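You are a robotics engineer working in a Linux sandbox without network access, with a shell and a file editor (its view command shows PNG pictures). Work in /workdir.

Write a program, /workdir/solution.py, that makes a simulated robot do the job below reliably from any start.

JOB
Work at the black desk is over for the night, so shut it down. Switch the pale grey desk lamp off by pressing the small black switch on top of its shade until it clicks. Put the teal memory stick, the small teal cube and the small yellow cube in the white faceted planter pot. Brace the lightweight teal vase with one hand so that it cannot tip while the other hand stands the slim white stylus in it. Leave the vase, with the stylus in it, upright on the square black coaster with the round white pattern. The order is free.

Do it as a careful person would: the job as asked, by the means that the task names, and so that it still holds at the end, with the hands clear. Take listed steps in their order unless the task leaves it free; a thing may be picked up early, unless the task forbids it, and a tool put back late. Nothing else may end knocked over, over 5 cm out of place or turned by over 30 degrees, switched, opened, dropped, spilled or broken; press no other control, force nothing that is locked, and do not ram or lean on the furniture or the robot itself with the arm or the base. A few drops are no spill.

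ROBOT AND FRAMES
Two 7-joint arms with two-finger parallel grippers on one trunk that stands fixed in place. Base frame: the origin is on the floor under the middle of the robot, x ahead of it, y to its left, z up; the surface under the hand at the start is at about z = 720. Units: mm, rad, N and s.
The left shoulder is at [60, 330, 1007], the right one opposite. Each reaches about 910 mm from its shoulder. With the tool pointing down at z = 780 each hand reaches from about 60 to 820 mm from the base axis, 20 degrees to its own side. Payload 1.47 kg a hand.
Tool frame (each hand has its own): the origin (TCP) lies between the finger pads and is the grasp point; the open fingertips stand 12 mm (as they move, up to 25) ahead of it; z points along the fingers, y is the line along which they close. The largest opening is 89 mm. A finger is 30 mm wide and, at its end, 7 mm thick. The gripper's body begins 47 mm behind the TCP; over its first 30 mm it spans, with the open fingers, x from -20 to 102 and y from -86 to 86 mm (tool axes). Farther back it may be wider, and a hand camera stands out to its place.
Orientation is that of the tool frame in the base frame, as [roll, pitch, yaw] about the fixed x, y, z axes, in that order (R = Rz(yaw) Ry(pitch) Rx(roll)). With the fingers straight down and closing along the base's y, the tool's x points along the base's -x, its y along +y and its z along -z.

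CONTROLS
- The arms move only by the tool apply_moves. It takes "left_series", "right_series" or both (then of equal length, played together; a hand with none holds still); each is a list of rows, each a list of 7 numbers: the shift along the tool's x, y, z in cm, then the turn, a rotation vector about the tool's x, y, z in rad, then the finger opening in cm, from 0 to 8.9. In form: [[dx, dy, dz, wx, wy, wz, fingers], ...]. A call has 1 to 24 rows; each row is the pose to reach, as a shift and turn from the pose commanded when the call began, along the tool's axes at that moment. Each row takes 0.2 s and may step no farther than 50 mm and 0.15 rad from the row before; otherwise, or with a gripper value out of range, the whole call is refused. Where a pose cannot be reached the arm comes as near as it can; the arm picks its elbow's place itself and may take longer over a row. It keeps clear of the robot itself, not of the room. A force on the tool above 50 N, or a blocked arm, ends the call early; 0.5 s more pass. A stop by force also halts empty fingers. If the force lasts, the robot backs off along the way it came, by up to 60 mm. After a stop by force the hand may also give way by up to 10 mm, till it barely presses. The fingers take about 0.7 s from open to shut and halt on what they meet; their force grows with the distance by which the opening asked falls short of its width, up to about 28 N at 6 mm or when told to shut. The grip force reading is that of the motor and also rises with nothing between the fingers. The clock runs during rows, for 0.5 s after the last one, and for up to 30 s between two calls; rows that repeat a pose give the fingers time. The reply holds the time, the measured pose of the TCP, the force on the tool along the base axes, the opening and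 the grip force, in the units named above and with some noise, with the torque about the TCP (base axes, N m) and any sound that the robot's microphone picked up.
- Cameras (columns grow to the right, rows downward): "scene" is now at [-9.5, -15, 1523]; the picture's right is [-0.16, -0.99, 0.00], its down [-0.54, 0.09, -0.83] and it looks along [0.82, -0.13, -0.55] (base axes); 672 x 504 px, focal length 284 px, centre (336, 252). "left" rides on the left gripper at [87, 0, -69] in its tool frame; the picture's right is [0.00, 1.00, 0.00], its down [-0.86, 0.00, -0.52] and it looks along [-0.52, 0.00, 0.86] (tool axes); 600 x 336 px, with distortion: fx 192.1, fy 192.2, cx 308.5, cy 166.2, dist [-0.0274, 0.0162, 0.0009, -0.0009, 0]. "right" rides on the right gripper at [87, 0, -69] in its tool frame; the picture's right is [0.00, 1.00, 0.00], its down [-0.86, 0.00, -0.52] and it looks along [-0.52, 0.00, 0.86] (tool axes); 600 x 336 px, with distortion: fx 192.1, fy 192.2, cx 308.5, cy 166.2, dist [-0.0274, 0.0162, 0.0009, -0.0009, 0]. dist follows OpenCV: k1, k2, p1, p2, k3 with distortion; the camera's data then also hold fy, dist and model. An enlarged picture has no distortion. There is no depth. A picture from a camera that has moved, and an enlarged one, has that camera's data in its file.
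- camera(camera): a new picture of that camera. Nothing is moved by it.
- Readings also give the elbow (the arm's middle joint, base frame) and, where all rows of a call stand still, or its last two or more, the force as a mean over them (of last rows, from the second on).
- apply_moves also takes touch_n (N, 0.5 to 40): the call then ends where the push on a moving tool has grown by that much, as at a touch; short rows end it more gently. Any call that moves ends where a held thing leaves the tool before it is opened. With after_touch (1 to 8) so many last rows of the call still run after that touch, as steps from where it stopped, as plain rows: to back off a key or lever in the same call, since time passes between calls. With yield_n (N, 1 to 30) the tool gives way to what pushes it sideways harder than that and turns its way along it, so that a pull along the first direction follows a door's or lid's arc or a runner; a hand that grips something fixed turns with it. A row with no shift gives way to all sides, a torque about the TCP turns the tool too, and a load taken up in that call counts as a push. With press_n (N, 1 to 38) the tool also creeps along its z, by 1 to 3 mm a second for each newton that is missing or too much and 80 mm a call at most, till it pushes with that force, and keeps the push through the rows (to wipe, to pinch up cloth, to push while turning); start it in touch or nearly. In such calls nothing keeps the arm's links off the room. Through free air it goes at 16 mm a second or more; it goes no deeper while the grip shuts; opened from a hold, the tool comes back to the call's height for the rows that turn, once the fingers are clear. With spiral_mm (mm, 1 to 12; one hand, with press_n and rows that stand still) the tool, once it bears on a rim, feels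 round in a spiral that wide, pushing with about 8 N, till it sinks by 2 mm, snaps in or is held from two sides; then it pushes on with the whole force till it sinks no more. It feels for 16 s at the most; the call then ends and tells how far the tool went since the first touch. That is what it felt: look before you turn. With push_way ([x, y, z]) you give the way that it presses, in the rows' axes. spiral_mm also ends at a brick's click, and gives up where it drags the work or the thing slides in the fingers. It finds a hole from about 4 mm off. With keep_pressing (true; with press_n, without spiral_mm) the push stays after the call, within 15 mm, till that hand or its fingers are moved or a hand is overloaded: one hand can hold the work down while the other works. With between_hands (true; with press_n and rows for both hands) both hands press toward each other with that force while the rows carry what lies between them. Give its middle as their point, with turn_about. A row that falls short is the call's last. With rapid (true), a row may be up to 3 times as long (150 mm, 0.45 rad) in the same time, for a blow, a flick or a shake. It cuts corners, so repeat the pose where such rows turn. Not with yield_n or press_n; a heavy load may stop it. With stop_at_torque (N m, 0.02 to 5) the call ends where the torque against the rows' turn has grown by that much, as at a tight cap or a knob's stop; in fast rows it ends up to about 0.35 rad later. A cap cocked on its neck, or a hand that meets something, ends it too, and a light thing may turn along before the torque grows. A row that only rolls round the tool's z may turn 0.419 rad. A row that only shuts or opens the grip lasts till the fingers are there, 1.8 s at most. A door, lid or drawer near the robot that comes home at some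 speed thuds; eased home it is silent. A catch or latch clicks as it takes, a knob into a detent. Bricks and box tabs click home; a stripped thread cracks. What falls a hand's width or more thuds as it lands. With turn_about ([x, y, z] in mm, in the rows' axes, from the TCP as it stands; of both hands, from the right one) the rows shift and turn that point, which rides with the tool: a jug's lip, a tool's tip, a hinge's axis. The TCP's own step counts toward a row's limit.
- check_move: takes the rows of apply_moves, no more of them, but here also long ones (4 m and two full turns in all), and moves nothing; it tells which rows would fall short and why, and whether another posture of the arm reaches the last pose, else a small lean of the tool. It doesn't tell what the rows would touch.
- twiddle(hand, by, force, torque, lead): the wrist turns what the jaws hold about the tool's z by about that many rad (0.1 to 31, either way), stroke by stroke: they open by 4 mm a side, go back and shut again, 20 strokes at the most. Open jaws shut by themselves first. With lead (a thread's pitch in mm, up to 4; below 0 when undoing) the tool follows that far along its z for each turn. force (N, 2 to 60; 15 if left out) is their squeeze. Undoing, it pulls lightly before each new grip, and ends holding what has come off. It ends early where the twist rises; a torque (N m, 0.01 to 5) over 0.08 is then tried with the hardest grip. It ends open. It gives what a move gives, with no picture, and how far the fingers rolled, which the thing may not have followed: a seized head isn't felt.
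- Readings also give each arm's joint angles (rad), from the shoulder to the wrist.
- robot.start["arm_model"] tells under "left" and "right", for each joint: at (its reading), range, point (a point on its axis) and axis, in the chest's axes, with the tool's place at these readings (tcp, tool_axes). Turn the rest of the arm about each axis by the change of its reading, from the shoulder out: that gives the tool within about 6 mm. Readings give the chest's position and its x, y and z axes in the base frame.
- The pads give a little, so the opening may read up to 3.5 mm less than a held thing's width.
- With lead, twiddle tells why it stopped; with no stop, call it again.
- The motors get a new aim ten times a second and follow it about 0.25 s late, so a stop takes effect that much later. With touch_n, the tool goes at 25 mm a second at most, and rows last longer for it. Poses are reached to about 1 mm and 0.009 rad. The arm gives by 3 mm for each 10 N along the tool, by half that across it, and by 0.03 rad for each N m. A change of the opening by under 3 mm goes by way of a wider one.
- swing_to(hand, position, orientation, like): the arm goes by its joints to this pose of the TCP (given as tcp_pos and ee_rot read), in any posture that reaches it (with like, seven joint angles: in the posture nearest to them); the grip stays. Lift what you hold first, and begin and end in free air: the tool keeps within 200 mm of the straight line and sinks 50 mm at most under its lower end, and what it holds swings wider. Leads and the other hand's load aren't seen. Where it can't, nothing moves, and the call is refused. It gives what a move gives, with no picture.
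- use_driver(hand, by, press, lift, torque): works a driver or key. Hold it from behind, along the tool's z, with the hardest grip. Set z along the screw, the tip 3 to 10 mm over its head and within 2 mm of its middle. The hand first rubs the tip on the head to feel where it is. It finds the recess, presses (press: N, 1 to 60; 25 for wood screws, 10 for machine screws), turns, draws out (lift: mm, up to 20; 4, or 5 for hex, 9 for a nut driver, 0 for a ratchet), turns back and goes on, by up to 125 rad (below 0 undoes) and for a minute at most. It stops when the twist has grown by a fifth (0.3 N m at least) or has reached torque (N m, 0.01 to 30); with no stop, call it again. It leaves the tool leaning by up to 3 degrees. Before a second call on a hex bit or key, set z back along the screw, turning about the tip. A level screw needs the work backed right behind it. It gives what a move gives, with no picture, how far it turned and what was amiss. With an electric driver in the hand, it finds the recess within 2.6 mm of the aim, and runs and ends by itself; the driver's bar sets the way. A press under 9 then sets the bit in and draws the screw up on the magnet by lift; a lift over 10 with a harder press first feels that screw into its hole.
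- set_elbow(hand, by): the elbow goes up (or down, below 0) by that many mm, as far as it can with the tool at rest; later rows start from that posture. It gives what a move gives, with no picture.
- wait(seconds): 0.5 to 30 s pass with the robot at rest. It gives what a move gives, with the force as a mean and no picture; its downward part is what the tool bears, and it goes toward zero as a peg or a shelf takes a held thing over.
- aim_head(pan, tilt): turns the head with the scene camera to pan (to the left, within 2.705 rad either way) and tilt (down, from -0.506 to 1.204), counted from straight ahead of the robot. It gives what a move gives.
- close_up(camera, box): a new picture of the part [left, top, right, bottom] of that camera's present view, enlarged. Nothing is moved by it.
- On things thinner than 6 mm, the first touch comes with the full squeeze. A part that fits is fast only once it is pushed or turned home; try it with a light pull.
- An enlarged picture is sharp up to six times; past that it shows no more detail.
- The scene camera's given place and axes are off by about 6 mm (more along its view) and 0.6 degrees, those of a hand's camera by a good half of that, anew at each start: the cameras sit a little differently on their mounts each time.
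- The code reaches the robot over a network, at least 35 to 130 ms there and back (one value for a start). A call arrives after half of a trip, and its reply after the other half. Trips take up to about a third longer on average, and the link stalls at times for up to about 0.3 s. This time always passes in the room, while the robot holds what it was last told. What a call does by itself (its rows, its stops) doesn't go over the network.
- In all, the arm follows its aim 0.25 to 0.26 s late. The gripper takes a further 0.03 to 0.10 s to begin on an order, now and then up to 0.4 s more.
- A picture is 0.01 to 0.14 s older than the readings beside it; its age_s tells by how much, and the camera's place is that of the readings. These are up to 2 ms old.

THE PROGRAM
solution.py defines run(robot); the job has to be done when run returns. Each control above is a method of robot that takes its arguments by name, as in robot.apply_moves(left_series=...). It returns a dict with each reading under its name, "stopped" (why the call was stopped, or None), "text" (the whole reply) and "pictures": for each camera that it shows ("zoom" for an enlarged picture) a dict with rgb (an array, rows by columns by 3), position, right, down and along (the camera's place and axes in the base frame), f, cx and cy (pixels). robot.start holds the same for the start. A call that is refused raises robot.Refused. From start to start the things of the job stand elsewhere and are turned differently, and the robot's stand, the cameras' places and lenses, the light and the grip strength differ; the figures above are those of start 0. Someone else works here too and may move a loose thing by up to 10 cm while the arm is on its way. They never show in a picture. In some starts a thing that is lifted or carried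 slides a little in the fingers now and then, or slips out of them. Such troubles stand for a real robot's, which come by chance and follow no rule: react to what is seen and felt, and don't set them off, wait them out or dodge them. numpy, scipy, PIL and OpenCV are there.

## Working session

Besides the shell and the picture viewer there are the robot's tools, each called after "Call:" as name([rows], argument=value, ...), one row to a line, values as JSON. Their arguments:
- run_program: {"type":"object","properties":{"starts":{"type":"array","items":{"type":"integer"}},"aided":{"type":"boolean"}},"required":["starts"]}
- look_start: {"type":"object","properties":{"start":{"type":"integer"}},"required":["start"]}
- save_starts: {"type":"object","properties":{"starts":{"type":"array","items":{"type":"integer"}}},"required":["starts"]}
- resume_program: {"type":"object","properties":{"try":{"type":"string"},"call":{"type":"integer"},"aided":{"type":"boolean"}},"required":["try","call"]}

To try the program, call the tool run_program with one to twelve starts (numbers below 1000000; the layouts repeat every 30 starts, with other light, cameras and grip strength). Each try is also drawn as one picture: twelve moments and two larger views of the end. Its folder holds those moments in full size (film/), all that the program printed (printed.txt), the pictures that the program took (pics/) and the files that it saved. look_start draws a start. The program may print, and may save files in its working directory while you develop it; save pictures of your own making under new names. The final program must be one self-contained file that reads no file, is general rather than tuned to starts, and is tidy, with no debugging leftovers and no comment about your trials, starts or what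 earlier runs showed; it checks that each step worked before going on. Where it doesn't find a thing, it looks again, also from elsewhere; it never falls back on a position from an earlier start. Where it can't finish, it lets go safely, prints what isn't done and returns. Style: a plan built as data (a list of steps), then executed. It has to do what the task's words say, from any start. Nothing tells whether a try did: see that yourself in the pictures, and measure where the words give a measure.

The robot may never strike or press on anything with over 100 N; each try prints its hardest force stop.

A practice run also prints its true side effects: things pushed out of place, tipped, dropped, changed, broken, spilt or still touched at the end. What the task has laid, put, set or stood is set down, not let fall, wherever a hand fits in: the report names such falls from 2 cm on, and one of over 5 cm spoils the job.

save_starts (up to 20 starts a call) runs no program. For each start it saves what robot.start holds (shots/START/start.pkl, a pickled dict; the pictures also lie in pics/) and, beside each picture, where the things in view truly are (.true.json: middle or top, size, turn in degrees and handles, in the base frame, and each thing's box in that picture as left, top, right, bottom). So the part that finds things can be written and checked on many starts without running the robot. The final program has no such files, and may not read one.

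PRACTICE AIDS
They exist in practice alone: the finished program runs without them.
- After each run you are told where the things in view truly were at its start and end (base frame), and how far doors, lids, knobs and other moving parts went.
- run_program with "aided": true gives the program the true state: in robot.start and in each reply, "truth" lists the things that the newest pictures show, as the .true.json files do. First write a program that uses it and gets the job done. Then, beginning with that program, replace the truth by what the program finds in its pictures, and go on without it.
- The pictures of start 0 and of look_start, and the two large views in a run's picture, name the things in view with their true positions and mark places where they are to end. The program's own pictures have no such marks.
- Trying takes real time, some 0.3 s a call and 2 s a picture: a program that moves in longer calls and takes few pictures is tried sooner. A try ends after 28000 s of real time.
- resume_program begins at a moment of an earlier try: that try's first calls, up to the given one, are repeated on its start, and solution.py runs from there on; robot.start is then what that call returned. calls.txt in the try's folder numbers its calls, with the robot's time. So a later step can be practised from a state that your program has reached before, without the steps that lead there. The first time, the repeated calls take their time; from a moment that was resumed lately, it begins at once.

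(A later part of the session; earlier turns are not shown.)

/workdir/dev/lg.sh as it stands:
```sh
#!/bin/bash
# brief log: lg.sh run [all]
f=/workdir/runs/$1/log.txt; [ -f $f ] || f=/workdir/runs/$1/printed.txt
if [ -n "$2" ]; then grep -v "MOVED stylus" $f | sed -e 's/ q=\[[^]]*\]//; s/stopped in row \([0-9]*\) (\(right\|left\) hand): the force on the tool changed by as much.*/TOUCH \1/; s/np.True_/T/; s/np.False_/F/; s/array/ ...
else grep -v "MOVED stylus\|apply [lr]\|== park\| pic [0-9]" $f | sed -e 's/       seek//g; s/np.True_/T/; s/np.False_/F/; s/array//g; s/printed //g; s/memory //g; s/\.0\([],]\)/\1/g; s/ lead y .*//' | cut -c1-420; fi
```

Call:
run_program(starts=[96,99,100,101,102,103,105,106,109,111,112,114], aided=true)

```text
start 96: the program ran to its end; ended at 274 s after 127 calls; force stops 0; side effects: none; picture: runs/014_start96/film.png
truly, at the start (base frame, mm): memory stick middle [413.0, 98.0, 724.0], turned -15.0 degrees; printed planter middle [521.0, -106.0, 752.0], turned -93.0 degrees; test cube middle [348.0, 25.0, 733.0], turned 105.0 degrees; test cube middle [404.0, -140.0, 731.0], turned -13.0 degrees; printed vase middle [510.0, -228.0, 780.0], turned 136.0 degrees; stylus middle [338.0, -223.0, 729.0], turned -86.0 degrees; coaster middle [640.0, -110.0, 722.0], turned -90.0 degrees; nozzle box middle [398.0, -475.0, 1074.0], turned -86.0 degrees; masking tape roll middle [525.0, -515.0, 1080.0], turned -90.0 degrees; laptop middle [653.0, 256.0, 949.0], turned -102.0 degrees
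truly, at the end (base frame, mm): memory stick middle [520.0, -106.0, 772.0], turned -60.0 degrees; printed planter middle [521.0, -106.0, 752.0], turned -93.0 degrees; test cube middle [520.0, -107.0, 757.0], turned -29.0 degrees; printed vase middle [641.0, -110.0, 784.0], turned -165.0 degrees; stylus middle [644.0, -104.0, 811.0], turned -127.0 degrees; coaster middle [640.0, -110.0, 722.0], turned -90.0 degrees; nozzle box middle [398.0, -475.0, 1074.0], turned -86.0 degrees; masking tape roll middle [525.0, -515.0, 1080.0], turned -90.0 degrees; desk up button middle [276.0, -164.0, 688.0], slid to -0.0 (shut 0.0, open 2.0); desk down button middle [276.0, -142.0, 688.0], slid to -0.0 (shut 0.0, open 2.0); laptop middle [653.0, 256.0, 949.0], turned -102.0 degrees
truly, parts that move: desk lamp head turns from -25 (shut) to 30 (open) degrees: 28 at the start, 28 to 28.1 on the way, 28.1 at the end; filament printer print head slides from 0 (shut) to 200 (open) mm: 0.2 at the start, 0.2 to 0.2 on the way, 0.2 at the end; desk lamp arm turns from -40 (shut) to 10 (open) degrees: -25 at the start, -25.1 to -25 on the way, -25.1 at the end; desk lamp switch slides from 0 (shut) to 2 (open) mm: -0 at the start, -0 to -0 on the way, -0 at the end; desk down button slides from 0 (shut) to 2 (open) mm: -0 at the start, -0 to -0 on the way, -0 at the end; desk up button slides from 0 (shut) to 2 (open) mm: -0 at the start, -0 to -0 on the way, -0 at the end; powered speaker volume dial turns from 0 (shut) to 210 (open) degrees: 0 at the start, 0 to 0 on the way, 0 at the end; game console power button slides from 0 (shut) to 2 (open) mm: -0 at the start, -0 to -0 on the way, -0 at the end
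The desk is shut down.

start 99: the program ran to its end; ended at 305 s after 140 calls; force stops 0; side effects: none; picture: runs/014_start99/film.png
truly, at the start (base frame, mm): memory stick middle [339.0, -50.0, 724.0], turned 22.0 degrees; printed planter middle [453.0, -74.0, 752.0], turned -114.0 degrees; test cube middle [407.0, 9.0, 731.0], turned -49.0 degrees; test cube middle [265.0, -61.0, 731.0], turned 37.0 degrees; printed vase middle [437.0, -230.0, 780.0], turned -162.0 degrees; stylus middle [288.0, -224.0, 724.0], turned 123.0 degrees; coaster middle [594.0, -214.0, 722.0], turned -177.0 degrees; nozzle box middle [348.0, -525.0, 1074.0], turned -86.0 degrees; masking tape roll middle [475.0, -565.0, 1080.0], turned -90.0 degrees; laptop middle [603.0, 206.0, 949.0], turned -102.0 degrees; laptop lid middle [708.0, 184.0, 1131.0], turned to 113.0 degrees (shut 0.0, open 130.0); filament printer print head middle [709.0, -545.0, 1331.0], slid to 0.2 (shut 0.0, open 200.0)
truly, at the end (base frame, mm): memory stick middle [452.0, -73.0, 772.0], turned -60.0 degrees; printed planter middle [453.0, -74.0, 752.0], turned -114.0 degrees; test cube middle [452.0, -73.0, 757.0], turned -110.0 degrees; printed vase middle [597.0, -214.0, 784.0], turned 94.0 degrees; stylus middle [594.0, -210.0, 811.0], turned 155.0 degrees; coaster middle [594.0, -214.0, 722.0], turned -177.0 degrees; nozzle box middle [348.0, -525.0, 1074.0], turned -86.0 degrees; masking tape roll middle [475.0, -565.0, 1080.0], turned -90.0 degrees; laptop middle [603.0, 206.0, 949.0], turned -102.0 degrees; magnet clip middle [562.0, 312.0, 818.0], turned -102.0 degrees; mouse middle [412.0, 261.0, 745.0], turned -104.0 degrees; mouse pad middle [400.0, 213.0, 721.0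], turned -101.0 degrees; magnet clip middle [524.0, 133.0, 818.0], turned -102.0 degrees; snack wrapper middle [360.0, 520.0, 723.0]; desk up button middle [226.0, -214.0, 688.0], slid to -0.0 (shut 0.0, open 2.0); desk down button middle [226.0, -192.0, 688.0], slid to -0.0 (shut 0.0, open 2.0)
truly, parts that move: laptop lid turns from 0 (shut) to 130 (open) degrees: 113 at the start, 113 to 113 on the way, 113 at the end; filament printer print head slides from 0 (shut) to 200 (open) mm: 0.2 at the start, 0.2 to 0.2 on the way, 0.2 at the end; desk lamp head turns from -25 (shut) to 30 (open) degrees: 28 at the start, 28 to 28.7 on the way, 28.7 at the end; desk lamp switch slides from 0 (shut) to 2 (open) mm: -0 at the start, -0 to -0 on the way, -0 at the end; desk lamp arm turns from -40 (shut) to 10 (open) degrees: -25 at the start, -25 to -23.5 on the way, -23.5 at the end; desk down button slides from 0 (shut) to 2 (open) mm: -0 at the start, -0 to -0 on the way, -0 at the end; desk up button slides from 0 (shut) to 2 (open) mm: -0 at the start, -0 to -0 on the way, -0 at the end; powered speaker volume dial turns from 0 (shut) to 210 (open) degrees: 0 at the start, 0 to 0 on the way, 0 at the end
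Setback: the right hand did not arrive: stopped in row 4 (right hand): the held thing left the tool; the commanded pose is now the
The desk is shut down.

start 100: the program ran to its end; ended at 246 s after 113 calls; force stops 0; side effects: none; picture: runs/014_start100/film.png
truly, at the start (base frame, mm): memory stick middle [312.0, 47.0, 724.0], turned -84.0 degrees; printed planter middle [475.0, -61.0, 752.0], turned 86.0 degrees; test cube middle [350.0, 11.0, 731.0], turned -109.0 degrees; test cube middle [308.0, -133.0, 731.0], turned 4.0 degrees; printed vase middle [567.0, -289.0, 780.0], turned -18.0 degrees; stylus middle [394.0, -105.0, 724.0], turned 98.0 degrees; coaster middle [640.0, -160.0, 722.0], turned -90.0 degrees; nozzle box middle [398.0, -525.0, 1074.0], turned -86.0 degrees; masking tape roll middle [525.0, -565.0, 1080.0], turned -90.0 degrees; laptop middle [653.0, 206.0, 949.0], turned -102.0 degrees
truly, at the end (base frame, mm): memory stick middle [475.0, -65.0, 772.0], turned -80.0 degrees; printed planter middle [475.0, -64.0, 752.0], turned 85.0 degrees; test cube middle [473.0, -64.0, 757.0], turned -19.0 degrees; printed vase middle [640.0, -160.0, 784.0], turned 22.0 degrees; stylus middle [639.0, -160.0, 811.0], turned 111.0 degrees; coaster middle [640.0, -160.0, 722.0], turned -90.0 degrees; nozzle box middle [398.0, -525.0, 1074.0], turned -86.0 degrees; masking tape roll middle [525.0, -565.0, 1080.0], turned -90.0 degrees; desk up button middle [276.0, -214.0, 688.0], slid to -0.0 (shut 0.0, open 2.0); desk down button middle [276.0, -192.0, 688.0], slid to -0.0 (shut 0.0, open 2.0); laptop middle [653.0, 206.0, 949.0], turned -102.0 degrees
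truly, parts that move: desk lamp head turns from -25 (shut) to 30 (open) degrees: 28 at the start, 28 to 28.2 on the way, 28.2 at the end; filament printer print head slides from 0 (shut) to 200 (open) mm: 0.2 at the start, 0.2 to 0.2 on the way, 0.2 at the end; desk lamp switch slides from 0 (shut) to 2 (open) mm: -0 at the start, -0 to -0 on the way, -0 at the end; desk lamp arm turns from -40 (shut) to 10 (open) degrees: -25 at the start, -25 to -24.7 on the way, -24.7 at the end; powered speaker volume dial turns from 0 (shut) to 210 (open) degrees: 0 at the start, 0 to 0 on the way, 0 at the end; desk down button slides from 0 (shut) to 2 (open) mm: -0 at the start, -0 to -0 on the way, -0 at the end; desk up button slides from 0 (shut) to 2 (open) mm: -0 at the start, -0 to -0 on the way, -0 at the end; game console power button slides from 0 (shut) to 2 (open) mm: -0 at the start, -0 to -0 on the way, -0 at the end
The desk is shut down.

start 101: the program ran to its end; ended at 336 s after 147 calls; force stops 0; side effects: none; picture: runs/014_start101/film.png
truly, at the start (base frame, mm): memory stick middle [411.0, -137.0, 724.0], turned -10.0 degrees; printed planter middle [576.0, -93.0, 752.0], turned -22.0 degrees; test cube middle [331.0, -29.0, 731.0], turned 11.0 degrees; test cube middle [404.0, -33.0, 731.0], turned 76.0 degrees; printed vase middle [536.0, -319.0, 780.0], turned -94.0 degrees; stylus middle [326.0, -259.0, 724.0], turned -131.0 degrees; coaster middle [640.0, -210.0, 722.0], turned -90.0 degrees; nozzle box middle [398.0, -575.0, 1074.0], turned -86.0 degrees; masking tape roll middle [525.0, -615.0, 1080.0], turned -90.0 degrees
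truly, at the end (base frame, mm): memory stick middle [585.0, -89.0, 750.0], turned -144.0 degrees; printed planter middle [577.0, -92.0, 752.0], turned -23.0 degrees; test cube middle [586.0, -103.0, 735.0], turned 32.0 degrees; test cube middle [575.0, -80.0, 735.0], turned 154.0 degrees; printed vase middle [643.0, -210.0, 784.0], turned -123.0 degrees; stylus middle [644.0, -215.0, 811.0], turned -77.0 degrees; coaster middle [640.0, -210.0, 722.0], turned -90.0 degrees; nozzle box middle [398.0, -575.0, 1074.0], turned -86.0 degrees; masking tape roll middle [525.0, -615.0, 1080.0], turned -90.0 degrees; mouse middle [462.0, 211.0, 745.0], turned -104.0 degrees; snack wrapper middle [410.0, 470.0, 723.0]; magnet clip middle [612.0, 262.0, 818.0], turned -102.0 degrees; desk up button middle [276.0, -264.0, 688.0], slid to -0.0 (shut 0.0, open 2.0); desk down button middle [276.0, -242.0, 688.0], slid to -0.0 (shut 0.0, open 2.0); laptop middle [653.0, 156.0, 949.0], turned -102.0 degrees; mouse pad middle [450.0, 163.0, 721.0], turned -101.0 degrees
truly, parts that move: desk lamp head turns from -25 (shut) to 30 (open) degrees: 28 at the start, 28 to 29.8 on the way, 29.8 at the end; filament printer print head slides from 0 (shut) to 200 (open) mm: 0.2 at the start, 0.2 to 0.2 on the way, 0.2 at the end; desk lamp switch slides from 0 (shut) to 2 (open) mm: -0 at the start, -0 to -0 on the way, -0 at the end; desk lamp arm turns from -40 (shut) to 10 (open) degrees: -25 at the start, -25 to -24.1 on the way, -24.2 at the end; powered speaker volume dial turns from 0 (shut) to 210 (open) degrees: 0 at the start, 0 to 0 on the way, 0 at the end; desk down button slides from 0 (shut) to 2 (open) mm: -0 at the start, -0 to -0 on the way, -0 at the end; desk up button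 slides from 0 (shut) to 2 (open) mm: -0 at the start, -0 to -0 on the way, -0 at the end; game console power button slides from 0 (shut) to 2 (open) mm: -0 at the start, -0 to -0 on the way, -0 at the end
Setback: the right hand did not arrive: stopped in row 3 (right hand): the held thing left the tool; the commanded pose is now the
Setback: the right fingers missed the stylus.
The desk is shut down.

start 102: the program ran to its end; ended at 274 s after 125 calls; force stops 0; side effects: none; picture: runs/014_start102/film.png
truly, at the start (base frame, mm): memory stick middle [434.0, -10.0, 724.0], turned -24.0 degrees; printed planter middle [559.0, -8.0, 752.0], turned -92.0 degrees; test cube middle [355.0, -55.0, 731.0], turned 178.0 degrees; test cube middle [436.0, 75.0, 731.0], turned -122.0 degrees; printed vase middle [496.0, -170.0, 780.0], turned 117.0 degrees; stylus middle [379.0, -259.0, 724.0], turned 31.0 degrees; coaster middle [640.0, -110.0, 722.0], turned -90.0 degrees; nozzle box middle [398.0, -475.0, 1074.0], turned -86.0 degrees; masking tape roll middle [525.0, -515.0, 1080.0], turned -90.0 degrees; laptop middle [653.0, 256.0, 949.0], turned -102.0 degrees
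truly, at the end (base frame, mm): memory stick middle [557.0, -7.0, 772.0], turned -41.0 degrees; printed planter middle [559.0, -8.0, 752.0], turned -92.0 degrees; test cube middle [558.0, -4.0, 757.0], turned -79.0 degrees; printed vase middle [640.0, -107.0, 784.0], turned 14.0 degrees; stylus middle [641.0, -102.0, 811.0], turned 73.0 degrees; coaster middle [640.0, -110.0, 722.0], turned -90.0 degrees; nozzle box middle [398.0, -475.0, 1074.0], turned -86.0 degrees; mouse middle [462.0, 311.0, 745.0], turned -104.0 degrees; laptop middle [653.0, 256.0, 949.0], turned -102.0 degrees; mouse pad middle [450.0, 263.0, 721.0], turned -101.0 degrees; magnet clip middle [612.0, 362.0, 818.0], turned -102.0 degrees; magnet clip middle [574.0, 183.0, 818.0], turned -102.0 degrees; masking tape roll middle [525.0, -515.0, 1080.0], turned -90.0 degrees; printed jug middle [407.0, -800.0, 1165.0], turned -90.0 degrees; snack wrapper middle [410.0, 570.0, 723.0]; laptop stand middle [673.0, 252.0, 869.0], turned -102.0 degrees
truly, parts that move: desk lamp head turns from -25 (shut) to 30 (open) degrees: 28 at the start, 28 to 28 on the way, 28 at the end; filament printer print head slides from 0 (shut) to 200 (open) mm: 0.2 at the start, 0.2 to 0.2 on the way, 0.2 at the end; desk lamp arm turns from -40 (shut) to 10 (open) degrees: -25 at the start, -25.1 to -25 on the way, -25.1 at the end; desk lamp switch slides from 0 (shut) to 2 (open) mm: -0 at the start, -0 to -0 on the way, -0 at the end; powered speaker volume dial turns from 0 (shut) to 210 (open) degrees: 0 at the start, 0 to 0 on the way, 0 at the end; desk down button slides from 0 (shut) to 2 (open) mm: -0 at the start, -0 to -0 on the way, -0 at the end; desk up button slides from 0 (shut) to 2 (open) mm: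 -0 at the start, -0 to -0 on the way, -0 at the end; game console power button slides from 0 (shut) to 2 (open) mm: -0 at the start, -0 to -0 on the way, -0 at the end
The desk is shut down.

start 103: the program ran to its end; ended at 237 s after 108 calls; force stops 0; side effects: none; picture: runs/014_start103/film.png
truly, at the start (base frame, mm): memory stick middle [409.0, 57.0, 724.0], turned 135.0 degrees; printed planter middle [675.0, 0.0, 752.0], turned 5.0 degrees; test cube middle [249.0, -50.0, 731.0], turned 27.0 degrees; test cube middle [340.0, -15.0, 731.0], turned 133.0 degrees; printed vase middle [532.0, -245.0, 780.0], turned -53.0 degrees; stylus middle [362.0, -211.0, 724.0], turned 111.0 degrees; coaster middle [523.0, -51.0, 722.0], turned 23.0 degrees; nozzle box middle [348.0, -475.0, 1074.0], turned -86.0 degrees; masking tape roll middle [475.0, -515.0, 1080.0], turned -90.0 degrees; laptop middle [603.0, 256.0, 949.0], turned -102.0 degrees; laptop lid middle [708.0, 234.0, 1131.0], turned to 113.0 degrees (shut 0.0, open 130.0); filament printer power button middle [528.0, -680.0, 1089.0], slid to -0.0 (shut 0.0, open 2.0); filament printer print head middle [709.0, -495.0, 1331.0], slid to 0.2 (shut 0.0, open 200.0)
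truly, at the end (base frame, mm): memory stick middle [667.0, 1.0, 750.0], turned -171.0 degrees; printed planter middle [675.0, 0.0, 752.0], turned 5.0 degrees; test cube middle [690.0, 2.0, 757.0], turned -180.0 degrees; printed vase middle [526.0, -50.0, 784.0], turned -53.0 degrees; stylus middle [521.0, -51.0, 810.0], turned -172.0 degrees; coaster middle [523.0, -51.0, 722.0], turned 23.0 degrees; nozzle box middle [348.0, -475.0, 1074.0], turned -86.0 degrees; masking tape roll middle [475.0, -515.0, 1080.0], turned -90.0 degrees; laptop middle [603.0, 256.0, 949.0], turned -102.0 degrees; laptop lid middle [708.0, 234.0, 1131.0], turned to 113.0 degrees (shut 0.0, open 130.0); filament printer print head middle [709.0, -495.0, 1331.0], slid to 0.2 (shut 0.0, open 200.0)
truly, parts that move: laptop lid turns from 0 (shut) to 130 (open) degrees: 113 at the start, 113 to 113 on the way, 113 at the end; filament printer power button slides from 0 (shut) to 2 (open) mm: -0 at the start, -0 to -0 on the way, -0 at the end; filament printer print head slides from 0 (shut) to 200 (open) mm: 0.2 at the start, 0.2 to 0.2 on the way, 0.2 at the end; desk lamp head turns from -25 (shut) to 30 (open) degrees: 28 at the start, 28 to 28.2 on the way, 28.2 at the end; desk lamp arm turns from -40 (shut) to 10 (open) degrees: -25 at the start, -25.1 to -25 on the way, -25.1 at the end; desk lamp switch slides from 0 (shut) to 2 (open) mm: -0 at the start, -0 to -0 on the way, -0 at the end; desk down button slides from 0 (shut) to 2 (open) mm: -0 at the start, -0 to -0 on the way, -0 at the end; desk up button slides from 0 (shut) to 2 (open) mm: -0 at the start, -0 to -0 on the way, -0 at the end
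The desk is shut down.

start 105: the program ran to its end; ended at 259 s after 123 calls; force stops 0; side effects: none; picture: runs/014_start105/film.png
truly, at the start (base frame, mm): memory stick middle [366.0, 49.0, 724.0], turned 150.0 degrees; printed planter middle [528.0, -75.0, 752.0], turned -17.0 degrees; test cube middle [323.0, 2.0, 731.0], turned -29.0 degrees; test cube middle [292.0, -48.0, 731.0], turned -7.0 degrees; printed vase middle [471.0, -288.0, 780.0], turned 21.0 degrees; stylus middle [348.0, -192.0, 724.0], turned -122.0 degrees; coaster middle [611.0, -243.0, 722.0], turned 86.0 degrees; nozzle box middle [398.0, -525.0, 1074.0], turned -86.0 degrees; masking tape roll middle [525.0, -565.0, 1080.0], turned -90.0 degrees; laptop middle [653.0, 206.0, 949.0], turned -102.0 degrees
truly, at the end (base frame, mm): memory stick middle [525.0, -75.0, 772.0], turned 120.0 degrees; printed planter middle [527.0, -76.0, 752.0], turned -17.0 degrees; test cube middle [526.0, -77.0, 757.0], turned -40.0 degrees; printed vase middle [615.0, -243.0, 784.0], turned -79.0 degrees; stylus middle [618.0, -238.0, 811.0], turned 64.0 degrees; coaster middle [611.0, -243.0, 722.0], turned 86.0 degrees; masking tape roll middle [525.0, -565.0, 1080.0], turned -90.0 degrees; mouse middle [462.0, 261.0, 745.0], turned -104.0 degrees; laptop middle [653.0, 206.0, 949.0], turned -102.0 degrees; magnet clip middle [612.0, 312.0, 818.0], turned -102.0 degrees; mouse pad middle [450.0, 213.0, 721.0], turned -101.0 degrees; desk up button middle [276.0, -214.0, 688.0], slid to -0.0 (shut 0.0, open 2.0); snack wrapper middle [410.0, 520.0, 723.0]; magnet clip middle [574.0, 133.0, 818.0], turned -102.0 degrees; desk down button middle [276.0, -192.0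, 688.0], slid to -0.0 (shut 0.0, open 2.0)
truly, parts that move: desk lamp head turns from -25 (shut) to 30 (open) degrees: 28 at the start, 28 to 28 on the way, 28 at the end; filament printer print head slides from 0 (shut) to 200 (open) mm: 0.2 at the start, 0.2 to 0.2 on the way, 0.2 at the end; desk lamp switch slides from 0 (shut) to 2 (open) mm: -0 at the start, -0 to -0 on the way, -0 at the end; desk lamp arm turns from -40 (shut) to 10 (open) degrees: -25 at the start, -25.1 to -25 on the way, -25.1 at the end; desk down button slides from 0 (shut) to 2 (open) mm: -0 at the start, -0 to -0 on the way, -0 at the end; desk up button slides from 0 (shut) to 2 (open) mm: -0 at the start, -0 to -0 on the way, -0 at the end; powered speaker volume dial turns from 0 (shut) to 210 (open) degrees: 0 at the start, 0 to 0 on the way, 0 at the end; game console power button slides from 0 (shut) to 2 (open) mm: -0 at the start, -0 to -0 on the way, -0 at the end
The desk is shut down.

start 106: the program ran to its end; ended at 270 s after 122 calls; force stops 0; side effects: none; picture: runs/014_start106/film.png
truly, at the start (base frame, mm): memory stick middle [393.0, -138.0, 724.0], turned 78.0 degrees; printed planter middle [561.0, -48.0, 752.0], turned -129.0 degrees; test cube middle [461.0, -108.0, 731.0], turned 113.0 degrees; test cube middle [463.0, 55.0, 731.0], turned 120.0 degrees; printed vase middle [621.0, -274.0, 780.0], turned 68.0 degrees; stylus middle [416.0, -295.0, 724.0], turned 155.0 degrees; coaster middle [640.0, -160.0, 722.0], turned -90.0 degrees; nozzle box middle [398.0, -525.0, 1074.0], turned -86.0 degrees; masking tape roll middle [525.0, -565.0, 1080.0], turned -90.0 degrees; laptop middle [653.0, 206.0, 949.0], turned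 -102.0 degrees
truly, at the end (base frame, mm): memory stick middle [562.0, -46.0, 772.0], turned 42.0 degrees; printed planter middle [561.0, -48.0, 752.0], turned -129.0 degrees; test cube middle [566.0, -42.0, 757.0], turned 172.0 degrees; printed vase middle [645.0, -162.0, 784.0], turned 27.0 degrees; stylus middle [639.0, -160.0, 811.0], turned -9.0 degrees; coaster middle [640.0, -160.0, 722.0], turned -90.0 degrees; nozzle box middle [398.0, -525.0, 1074.0], turned -86.0 degrees; masking tape roll middle [525.0, -565.0, 1080.0], turned -90.0 degrees; mouse middle [462.0, 261.0, 745.0], turned -104.0 degrees; laptop middle [653.0, 206.0, 949.0], turned -102.0 degrees; magnet clip middle [612.0, 312.0, 818.0], turned -102.0 degrees; mouse pad middle [450.0, 213.0, 721.0], turned -101.0 degrees; desk up button middle [276.0, -214.0, 688.0], slid to -0.0 (shut 0.0, open 2.0); snack wrapper middle [410.0, 520.0, 723.0]; magnet clip middle [574.0, 133.0, 818.0], turned -102.0 degrees; desk down button middle [276.0, -192.0, 688.0], slid to -0.0 (shut 0.0, open 2.0)
truly, parts that move: desk lamp head turns from -25 (shut) to 30 (open) degrees: 28 at the start, 28 to 28 on the way, 28 at the end; filament printer print head slides from 0 (shut) to 200 (open) mm: 0.2 at the start, 0.2 to 0.2 on the way, 0.2 at the end; desk lamp arm turns from -40 (shut) to 10 (open) degrees: -25 at the start, -25 to -25 on the way, -25 at the end; desk lamp switch slides from 0 (shut) to 2 (open) mm: -0 at the start, -0 to -0 on the way, -0 at the end; desk down button slides from 0 (shut) to 2 (open) mm: -0 at the start, -0 to -0 on the way, -0 at the end; desk up button slides from 0 (shut) to 2 (open) mm: -0 at the start, -0 to -0 on the way, -0 at the end; powered speaker volume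 dial turns from 0 (shut) to 210 (open) degrees: 0 at the start, 0 to 0 on the way, 0 at the end; game console power button slides from 0 (shut) to 2 (open) mm: -0 at the start, -0 to -0 on the way, -0 at the end
The desk is shut down.

start 109: the program ran to its end; ended at 270 s after 127 calls; force stops 0; side effects: none; picture: runs/014_start109/film.png
truly, at the start (base frame, mm): memory stick middle [390.0, 66.0, 724.0], turned 43.0 degrees; printed planter middle [465.0, -21.0, 752.0], turned 79.0 degrees; test cube middle [335.0, 86.0, 731.0], turned -75.0 degrees; test cube middle [542.0, -24.0, 731.0], turned 104.0 degrees; printed vase middle [516.0, -174.0, 780.0], turned -16.0 degrees; stylus middle [374.0, -63.0, 724.0], turned -75.0 degrees; coaster middle [643.0, -65.0, 722.0], turned -93.0 degrees; nozzle box middle [398.0, -475.0, 1074.0], turned -86.0 degrees; masking tape roll middle [525.0, -515.0, 1080.0], turned -90.0 degrees; laptop middle [653.0, 256.0, 949.0], turned -102.0 degrees
truly, at the end (base frame, mm): memory stick middle [471.0, -14.0, 733.0], turned 167.0 degrees; printed planter middle [470.0, -14.0, 752.0], turned 75.0 degrees; test cube middle [473.0, 1.0, 735.0], turned -103.0 degrees; test cube middle [466.0, -28.0, 735.0], turned 77.0 degrees; printed vase middle [644.0, -64.0, 784.0], turned 5.0 degrees; stylus middle [649.0, -61.0, 811.0], turned -161.0 degrees; coaster middle [643.0, -65.0, 722.0], turned -93.0 degrees; nozzle box middle [398.0, -475.0, 1074.0], turned -86.0 degrees; masking tape roll middle [525.0, -515.0, 1080.0], turned -90.0 degrees; mouse middle [462.0, 311.0, 745.0], turned -104.0 degrees; laptop middle [653.0, 256.0, 949.0], turned -102.0 degrees; mouse pad middle [450.0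, 263.0, 721.0], turned -101.0 degrees; magnet clip middle [612.0, 362.0, 818.0], turned -102.0 degrees; magnet clip middle [574.0, 183.0, 818.0], turned -102.0 degrees; snack wrapper middle [410.0, 570.0, 723.0]; laptop stand middle [673.0, 252.0, 869.0], turned -102.0 degrees
truly, parts that move: desk lamp head turns from -25 (shut) to 30 (open) degrees: 28 at the start, 28 to 28 on the way, 28 at the end; filament printer print head slides from 0 (shut) to 200 (open) mm: 0.2 at the start, 0.2 to 0.2 on the way, 0.2 at the end; desk lamp arm turns from -40 (shut) to 10 (open) degrees: -25 at the start, -25 to -25 on the way, -25 at the end; desk lamp switch slides from 0 (shut) to 2 (open) mm: -0 at the start, -0 to -0 on the way, -0 at the end; powered speaker volume dial turns from 0 (shut) to 210 (open) degrees: 0 at the start, 0 to 0 on the way, 0 at the end; desk down button slides from 0 (shut) to 2 (open) mm: -0 at the start, -0 to -0 on the way, -0 at the end; desk up button slides from 0 (shut) to 2 (open) mm: -0 at the start, -0 to -0 on the way, -0 at the end; game console power button slides from 0 (shut) to 2 (open) mm: -0 at the start, -0 to -0 on the way, -0 at the end
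Setback: the stylus is not to be seen in the vase.
The desk is shut down.

start 111: the program ran to its end; ended at 267 s after 122 calls; force stops 0; side effects: none; picture: runs/014_start111/film.png
truly, at the start (base frame, mm): memory stick middle [411.0, -142.0, 724.0], turned 152.0 degrees; printed planter middle [520.0, -150.0, 752.0], turned -90.0 degrees; test cube middle [350.0, -5.0, 731.0], turned -121.0 degrees; test cube middle [412.0, 4.0, 731.0], turned -143.0 degrees; printed vase middle [466.0, -278.0, 780.0], turned 112.0 degrees; stylus middle [345.0, -170.0, 724.0], turned 99.0 degrees; coaster middle [638.0, -156.0, 722.0], turned -98.0 degrees; nozzle box middle [398.0, -575.0, 1074.0], turned -86.0 degrees; masking tape roll middle [525.0, -615.0, 1080.0], turned -90.0 degrees
truly, at the end (base frame, mm): memory stick middle [523.0, -144.0, 772.0], turned 179.0 degrees; printed planter middle [521.0, -147.0, 752.0], turned -91.0 degrees; test cube middle [520.0, -146.0, 757.0], turned -130.0 degrees; printed vase middle [642.0, -159.0, 784.0], turned 173.0 degrees; stylus middle [638.0, -163.0, 811.0], turned 50.0 degrees; coaster middle [638.0, -156.0, 722.0], turned -98.0 degrees; nozzle box middle [398.0, -575.0, 1074.0], turned -86.0 degrees; mouse middle [462.0, 211.0, 745.0], turned -104.0 degrees; snack wrapper middle [410.0, 470.0, 723.0]; magnet clip middle [612.0, 262.0, 818.0], turned -102.0 degrees; masking tape roll middle [525.0, -615.0, 1080.0], turned -90.0 degrees; laptop middle [653.0, 156.0, 949.0], turned -102.0 degrees; mouse pad middle [450.0, 163.0, 721.0], turned -101.0 degrees; magnet clip middle [574.0, 83.0, 818.0], turned -102.0 degrees
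truly, parts that move: desk lamp head turns from -25 (shut) to 30 (open) degrees: 28 at the start, 28 to 28 on the way, 28 at the end; desk lamp switch slides from 0 (shut) to 2 (open) mm: -0 at the start, -0 to -0 on the way, -0 at the end; desk lamp arm turns from -40 (shut) to 10 (open) degrees: -25 at the start, -25 to -25 on the way, -25 at the end; filament printer print head slides from 0 (shut) to 200 (open) mm: 0.2 at the start, 0.2 to 0.2 on the way, 0.2 at the end; desk down button slides from 0 (shut) to 2 (open) mm: -0 at the start, -0 to -0 on the way, -0 at the end; desk up button slides from 0 (shut) to 2 (open) mm: -0 at the start, -0 to -0 on the way, -0 at the end; powered speaker volume dial turns from 0 (shut) to 210 (open) degrees: 0 at the start, 0 to 0 on the way, 0 at the end; game console power button slides from 0 (shut) to 2 (open) mm: -0 at the start, -0 to -0 on the way, -0 at the end
The desk is shut down.

start 112: the program ran to its end; ended at 270 s after 122 calls; force stops 0; side effects: none; picture: runs/014_start112/film.png
truly, at the start (base frame, mm): memory stick middle [382.0, -222.0, 724.0], turned -2.0 degrees; printed planter middle [585.0, -146.0, 752.0], turned -154.0 degrees; test cube middle [269.0, -219.0, 731.0], turned 26.0 degrees; test cube middle [519.0, -275.0, 731.0], turned 126.0 degrees; printed vase middle [406.0, -316.0, 780.0], turned -59.0 degrees; stylus middle [330.0, -134.0, 724.0], turned 159.0 degrees; coaster middle [590.0, -260.0, 722.0], turned -90.0 degrees; nozzle box middle [348.0, -625.0, 1074.0], turned -86.0 degrees; masking tape roll middle [475.0, -665.0, 1080.0], turned -90.0 degrees; desk lamp head middle [748.0, -269.0, 1303.0], turned to 28.0 degrees (shut -25.0, open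 30.0)
truly, at the end (base frame, mm): memory stick middle [583.0, -145.0, 772.0], turned 57.0 degrees; printed planter middle [582.0, -147.0, 752.0], turned -157.0 degrees; test cube middle [583.0, -141.0, 757.0], turned -13.0 degrees; printed vase middle [590.0, -263.0, 784.0], turned 37.0 degrees; stylus middle [590.0, -263.0, 811.0], turned -102.0 degrees; coaster middle [590.0, -260.0, 722.0], turned -90.0 degrees; nozzle box middle [348.0, -625.0, 1074.0], turned -86.0 degrees; masking tape roll middle [475.0, -665.0, 1080.0], turned -90.0 degrees; desk up button middle [226.0, -314.0, 688.0], slid to -0.0 (shut 0.0, open 2.0); desk down button middle [226.0, -292.0, 688.0], slid to -0.0 (shut 0.0, open 2.0)
truly, parts that move: desk lamp head turns from -25 (shut) to 30 (open) degrees: 28 at the start, 28 to 28 on the way, 28 at the end; desk lamp switch slides from 0 (shut) to 2 (open) mm: -0 at the start, -0 to -0 on the way, -0 at the end; desk lamp arm turns from -40 (shut) to 10 (open) degrees: -25 at the start, -25.3 to -25 on the way, -25.2 at the end; filament printer print head slides from 0 (shut) to 200 (open) mm: 0.2 at the start, 0.2 to 0.2 on the way, 0.2 at the end; desk down button slides from 0 (shut) to 2 (open) mm: -0 at the start, -0 to -0 on the way, -0 at the end; desk up button slides from 0 (shut) to 2 (open) mm: -0 at the start, -0 to -0 on the way, -0 at the end; powered speaker volume dial turns from 0 (shut) to 210 (open) degrees: 0 at the start, 0 to 0 on the way, 0 at the end; game console power button slides from 0 (shut) to 2 (open) mm: -0 at the start, -0 to -0 on the way, -0 at the end
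The desk is shut down.

start 114: the program ran to its end; ended at 285 s after 129 calls; force stops 0; side effects: none; picture: runs/014_start114/film.png
truly, at the start (base frame, mm): memory stick middle [399.0, -77.0, 724.0], turned -119.0 degrees; printed planter middle [505.0, -124.0, 752.0], turned -176.0 degrees; test cube middle [457.0, -49.0, 731.0], turned 68.0 degrees; test cube middle [658.0, -52.0, 731.0], turned -99.0 degrees; printed vase middle [485.0, -261.0, 780.0], turned -22.0 degrees; stylus middle [323.0, -101.0, 724.0], turned -76.0 degrees; coaster middle [640.0, -160.0, 722.0], turned -90.0 degrees; nozzle box middle [398.0, -525.0, 1074.0], turned -86.0 degrees; masking tape roll middle [525.0, -565.0, 1080.0], turned -90.0 degrees; laptop middle [653.0, 206.0, 949.0], turned -102.0 degrees
truly, at the end (base frame, mm): memory stick middle [506.0, -125.0, 772.0], turned -20.0 degrees; printed planter middle [505.0, -124.0, 752.0], turned -176.0 degrees; test cube middle [503.0, -125.0, 757.0], turned -141.0 degrees; printed vase middle [642.0, -158.0, 784.0], turned -3.0 degrees; stylus middle [641.0, -152.0, 811.0], turned 97.0 degrees; coaster middle [640.0, -160.0, 722.0], turned -90.0 degrees; nozzle box middle [398.0, -525.0, 1074.0], turned -86.0 degrees; masking tape roll middle [525.0, -565.0, 1080.0], turned -90.0 degrees; mouse middle [462.0, 261.0, 745.0], turned -104.0 degrees; laptop middle [653.0, 206.0, 949.0], turned -102.0 degrees; magnet clip middle [612.0, 312.0, 818.0], turned -102.0 degrees; mouse pad middle [450.0, 213.0, 721.0], turned -101.0 degrees; desk up button middle [276.0, -214.0, 688.0], slid to -0.0 (shut 0.0, open 2.0); snack wrapper middle [410.0, 520.0, 723.0]; magnet clip middle [574.0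, 133.0, 818.0], turned -102.0 degrees; desk down button middle [276.0, -192.0, 688.0], slid to -0.0 (shut 0.0, open 2.0)
truly, parts that move: desk lamp head turns from -25 (shut) to 30 (open) degrees: 28 at the start, 28 to 28 on the way, 28 at the end; filament printer print head slides from 0 (shut) to 200 (open) mm: 0.2 at the start, 0.2 to 0.2 on the way, 0.2 at the end; desk lamp switch slides from 0 (shut) to 2 (open) mm: -0 at the start, -0 to -0 on the way, -0 at the end; desk lamp arm turns from -40 (shut) to 10 (open) degrees: -25 at the start, -25 to -25 on the way, -25 at the end; powered speaker volume dial turns from 0 (shut) to 210 (open) degrees: 0 at the start, 0 to 0 on the way, 0 at the end; desk down button slides from 0 (shut) to 2 (open) mm: -0 at the start, -0 to -0 on the way, -0 at the end; desk up button slides from 0 (shut) to 2 (open) mm: -0 at the start, -0 to -0 on the way, -0 at the end; game console power button slides from 0 (shut) to 2 (open) mm: -0 at the start, -0 to -0 on the way, -0 at the end
The desk is shut down.
```

```bash
cd /workdir; for s in 99 101; do dev/lg.sh 014_start$s all 250 | sed -n '1,/== park left/p' | grep -v "pic [0-9]*$"; done; grep -h "align_head\|lamp_glow" runs/014*/log.txt | cut -c1-80 | paste - - - 
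```

```text
    >> calibrate [ 0.7 -1.3 -0.2]
    >> calibrate [-2.5  1.5 -2.5]
    >> find_desk (([ 226.8, -321.1,    0. ]), -0.8)
== switch_lamp_off
  [6] t=4.3 (0+2s) apply r1 [327.2, -330.0, 1229.4] F=[0.24, 0.3, -0.19] w=39.6  
  [7] t=10.6 (1+14s) apply r24 [518.6, -137.9, 1464.1] F=[0.1, 0.3, 0.4] w=39.6  
  [8] t=12.4 (0+6s) apply r5 [583.4, -163.2, 1443.7] F=[-0.2, 0.8, -0.1] w=39.6  
    >> sight_switch 1
  [10] t=15.6 (1+6s) apply r7 [619.5, -209.7, 1436.1] F=[-0.2, 0.3, 0.3] w=39.6  
    >> sight_switch 1
    >> align_desk (([ 700.7, -197.6, 1421.6]), ([ 228.8, -339.2,    0. ]), ([0., 0., 0.]), [{'name': 'desk lamp switch', 'centre': [701.0, -197.0, 1421.0], 'handles': [[700.0, -197.0, 1423.0]], 'moves': 'slides', 'axis': [0.36, 0.21, -0.91], 'now': -
  [12] t=18.1 (1+7s) apply r5 [669.5, -209.3, 1458.0] F=[1.0, -0.3, 0.8] w=39.6  
       posture off by 0.16
  [13] t=19.3 (0+4s) apply r1 [669.3, -209.5, 1458.4] F=[0.13, -0.01, -0.17] w=0.1  
    >> lamp_glow 0.823
  [15] t=20.6 (0+4s) apply r3 [678.8, -202.8, 1435.7] F=[0.1, -0.8, 0.0] w=0.1  
  [16] t=23.5 (0+13s) apply r19 [681.9, -201.2, 1431.5] F=[-0.5, -0.2, 2.7] w=0.1 TOUCH 11
  [17] t=24.9 (0+12s) apply r4 [677.8, -203.3, 1439.6] F=[-0.6, -0.5, 0.5] w=0.1  
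  [18] t=26.1 (0+4s) apply r3 [670.9, -206.5, 1457.4] F=[0.3, -0.2, 0.5] w=0.1  
    >> lamp_glow 0.642
== park left
    >> calibrate [3.3 0.7 1.5]
    >> calibrate [4.1 3.  1.6]
    >> find_desk (([ 286.8, -396.5,    0. ]), -0.1)
== switch_lamp_off
  [6] t=4.3 (0+3s) apply r1 [327.0, -330.1, 1229.5] F=[-0.03, 0.11, 0.26] w=39.5  
  [7] t=11.1 (2+16s) apply r24 [599.0, -246.5, 1429.3] F=[-0.5, -0.3, 0.4] w=39.5  
  [8] t=12.6 (0+5s) apply r4 [638.6, -234.8, 1431.9] F=[0.5, 0.5, 0.0] w=39.5  
    >> sight_switch 1
  [10] t=16.2 (1+9s) apply r6 [677.9, -282.1, 1441.0] F=[0.0, 0.9, 0.0] w=39.5  
    >> sight_switch 1
    >> align_desk (([ 750.3, -247.2, 1423.2]), ([ 280.1, -394.4,    0. ]), ([0., 0., 0.]), [{'name': 'desk lamp switch', 'centre': [751.0, -247.0, 1421.0], 'handles': [[750.0, -247.0, 1423.0]], 'moves': 'slides', 'axis': [0.36, 0.21, -0.91], 'now': -
  [12] t=19.8 (2+8s) apply r5 [723.2, -262.1, 1457.9] F=[-0.1, 0.5, 0.1] w=39.5  
  [13] t=21.0 (0+4s) apply r1 [722.7, -262.4, 1457.8] F=[-0.15, -0.03, -0.17] w=0.1  
    >> lamp_glow 0.994
  [15] t=22.2 (0+4s) apply r3 [730.7, -258.2, 1437.6] F=[-0.4, 0.7, -0.3] w=0.1  
  [16] t=25.3 (0+13s) apply r20 [732.6, -257.4, 1430.4] F=[0.5, -1.2, 1.7] w=0.1 TOUCH 13
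  [17] t=26.7 (0+5s) apply r4 [729.0, -258.0, 1439.6] F=[0.5, 0.2, 0.4] w=0.1  
  [18] t=27.8 (0+4s) apply r3 [723.0, -264.9, 1457.4] F=[0.1, -0.2, -0.2] w=0.1  
    >> lamp_glow 0.761
== park left
    >> lamp_glow 0.823	    >> lamp_glow 0.601	    >> align_head [ 5.1 -7.2  5.7]
    >> lamp_glow 0.994	    >> lamp_glow 0.761	    >> align_head [-4.   5.6 -7.7]
    >> lamp_glow 0.901	    >> lamp_glow 0.675	    >> align_head [-0.2 -3.   2.4]
    >> lamp_glow 0.785	    >> lamp_glow 0.582	    >> align_head [-13.6   4.7 -10.8]
    >> lamp_glow 0.847	    >> lamp_glow 0.626	    >> align_head [ 1.1  6.  12.2]
    >> lamp_glow 0.864	    >> lamp_glow 0.636	    >> align_head [ -0.9 -13.5  10.8]
    >> lamp_glow 0.855	    >> lamp_glow 0.626	    >> align_head [-6.6  7.  -4.5]
    >> lamp_glow 0.868	    >> lamp_glow 0.652	    >> align_head [ 3.6 -0.1 -1.8]
    >> lamp_glow 0.926	    >> lamp_glow 0.718	    >> align_head [-0.4  5.6  1.4]
    >> lamp_glow 0.876	    >> lamp_glow 0.637	    >> align_head [-8.4  5.5  7.8]
    >> lamp_glow 0.874	    >> lamp_glow 0.622	    >> align_head [-11.1   4.1  14.6]
    >> lamp_glow 0.823	    >> lamp_glow 0.642	    >> align_head [ 6.5 -5.8 -0.6]
```

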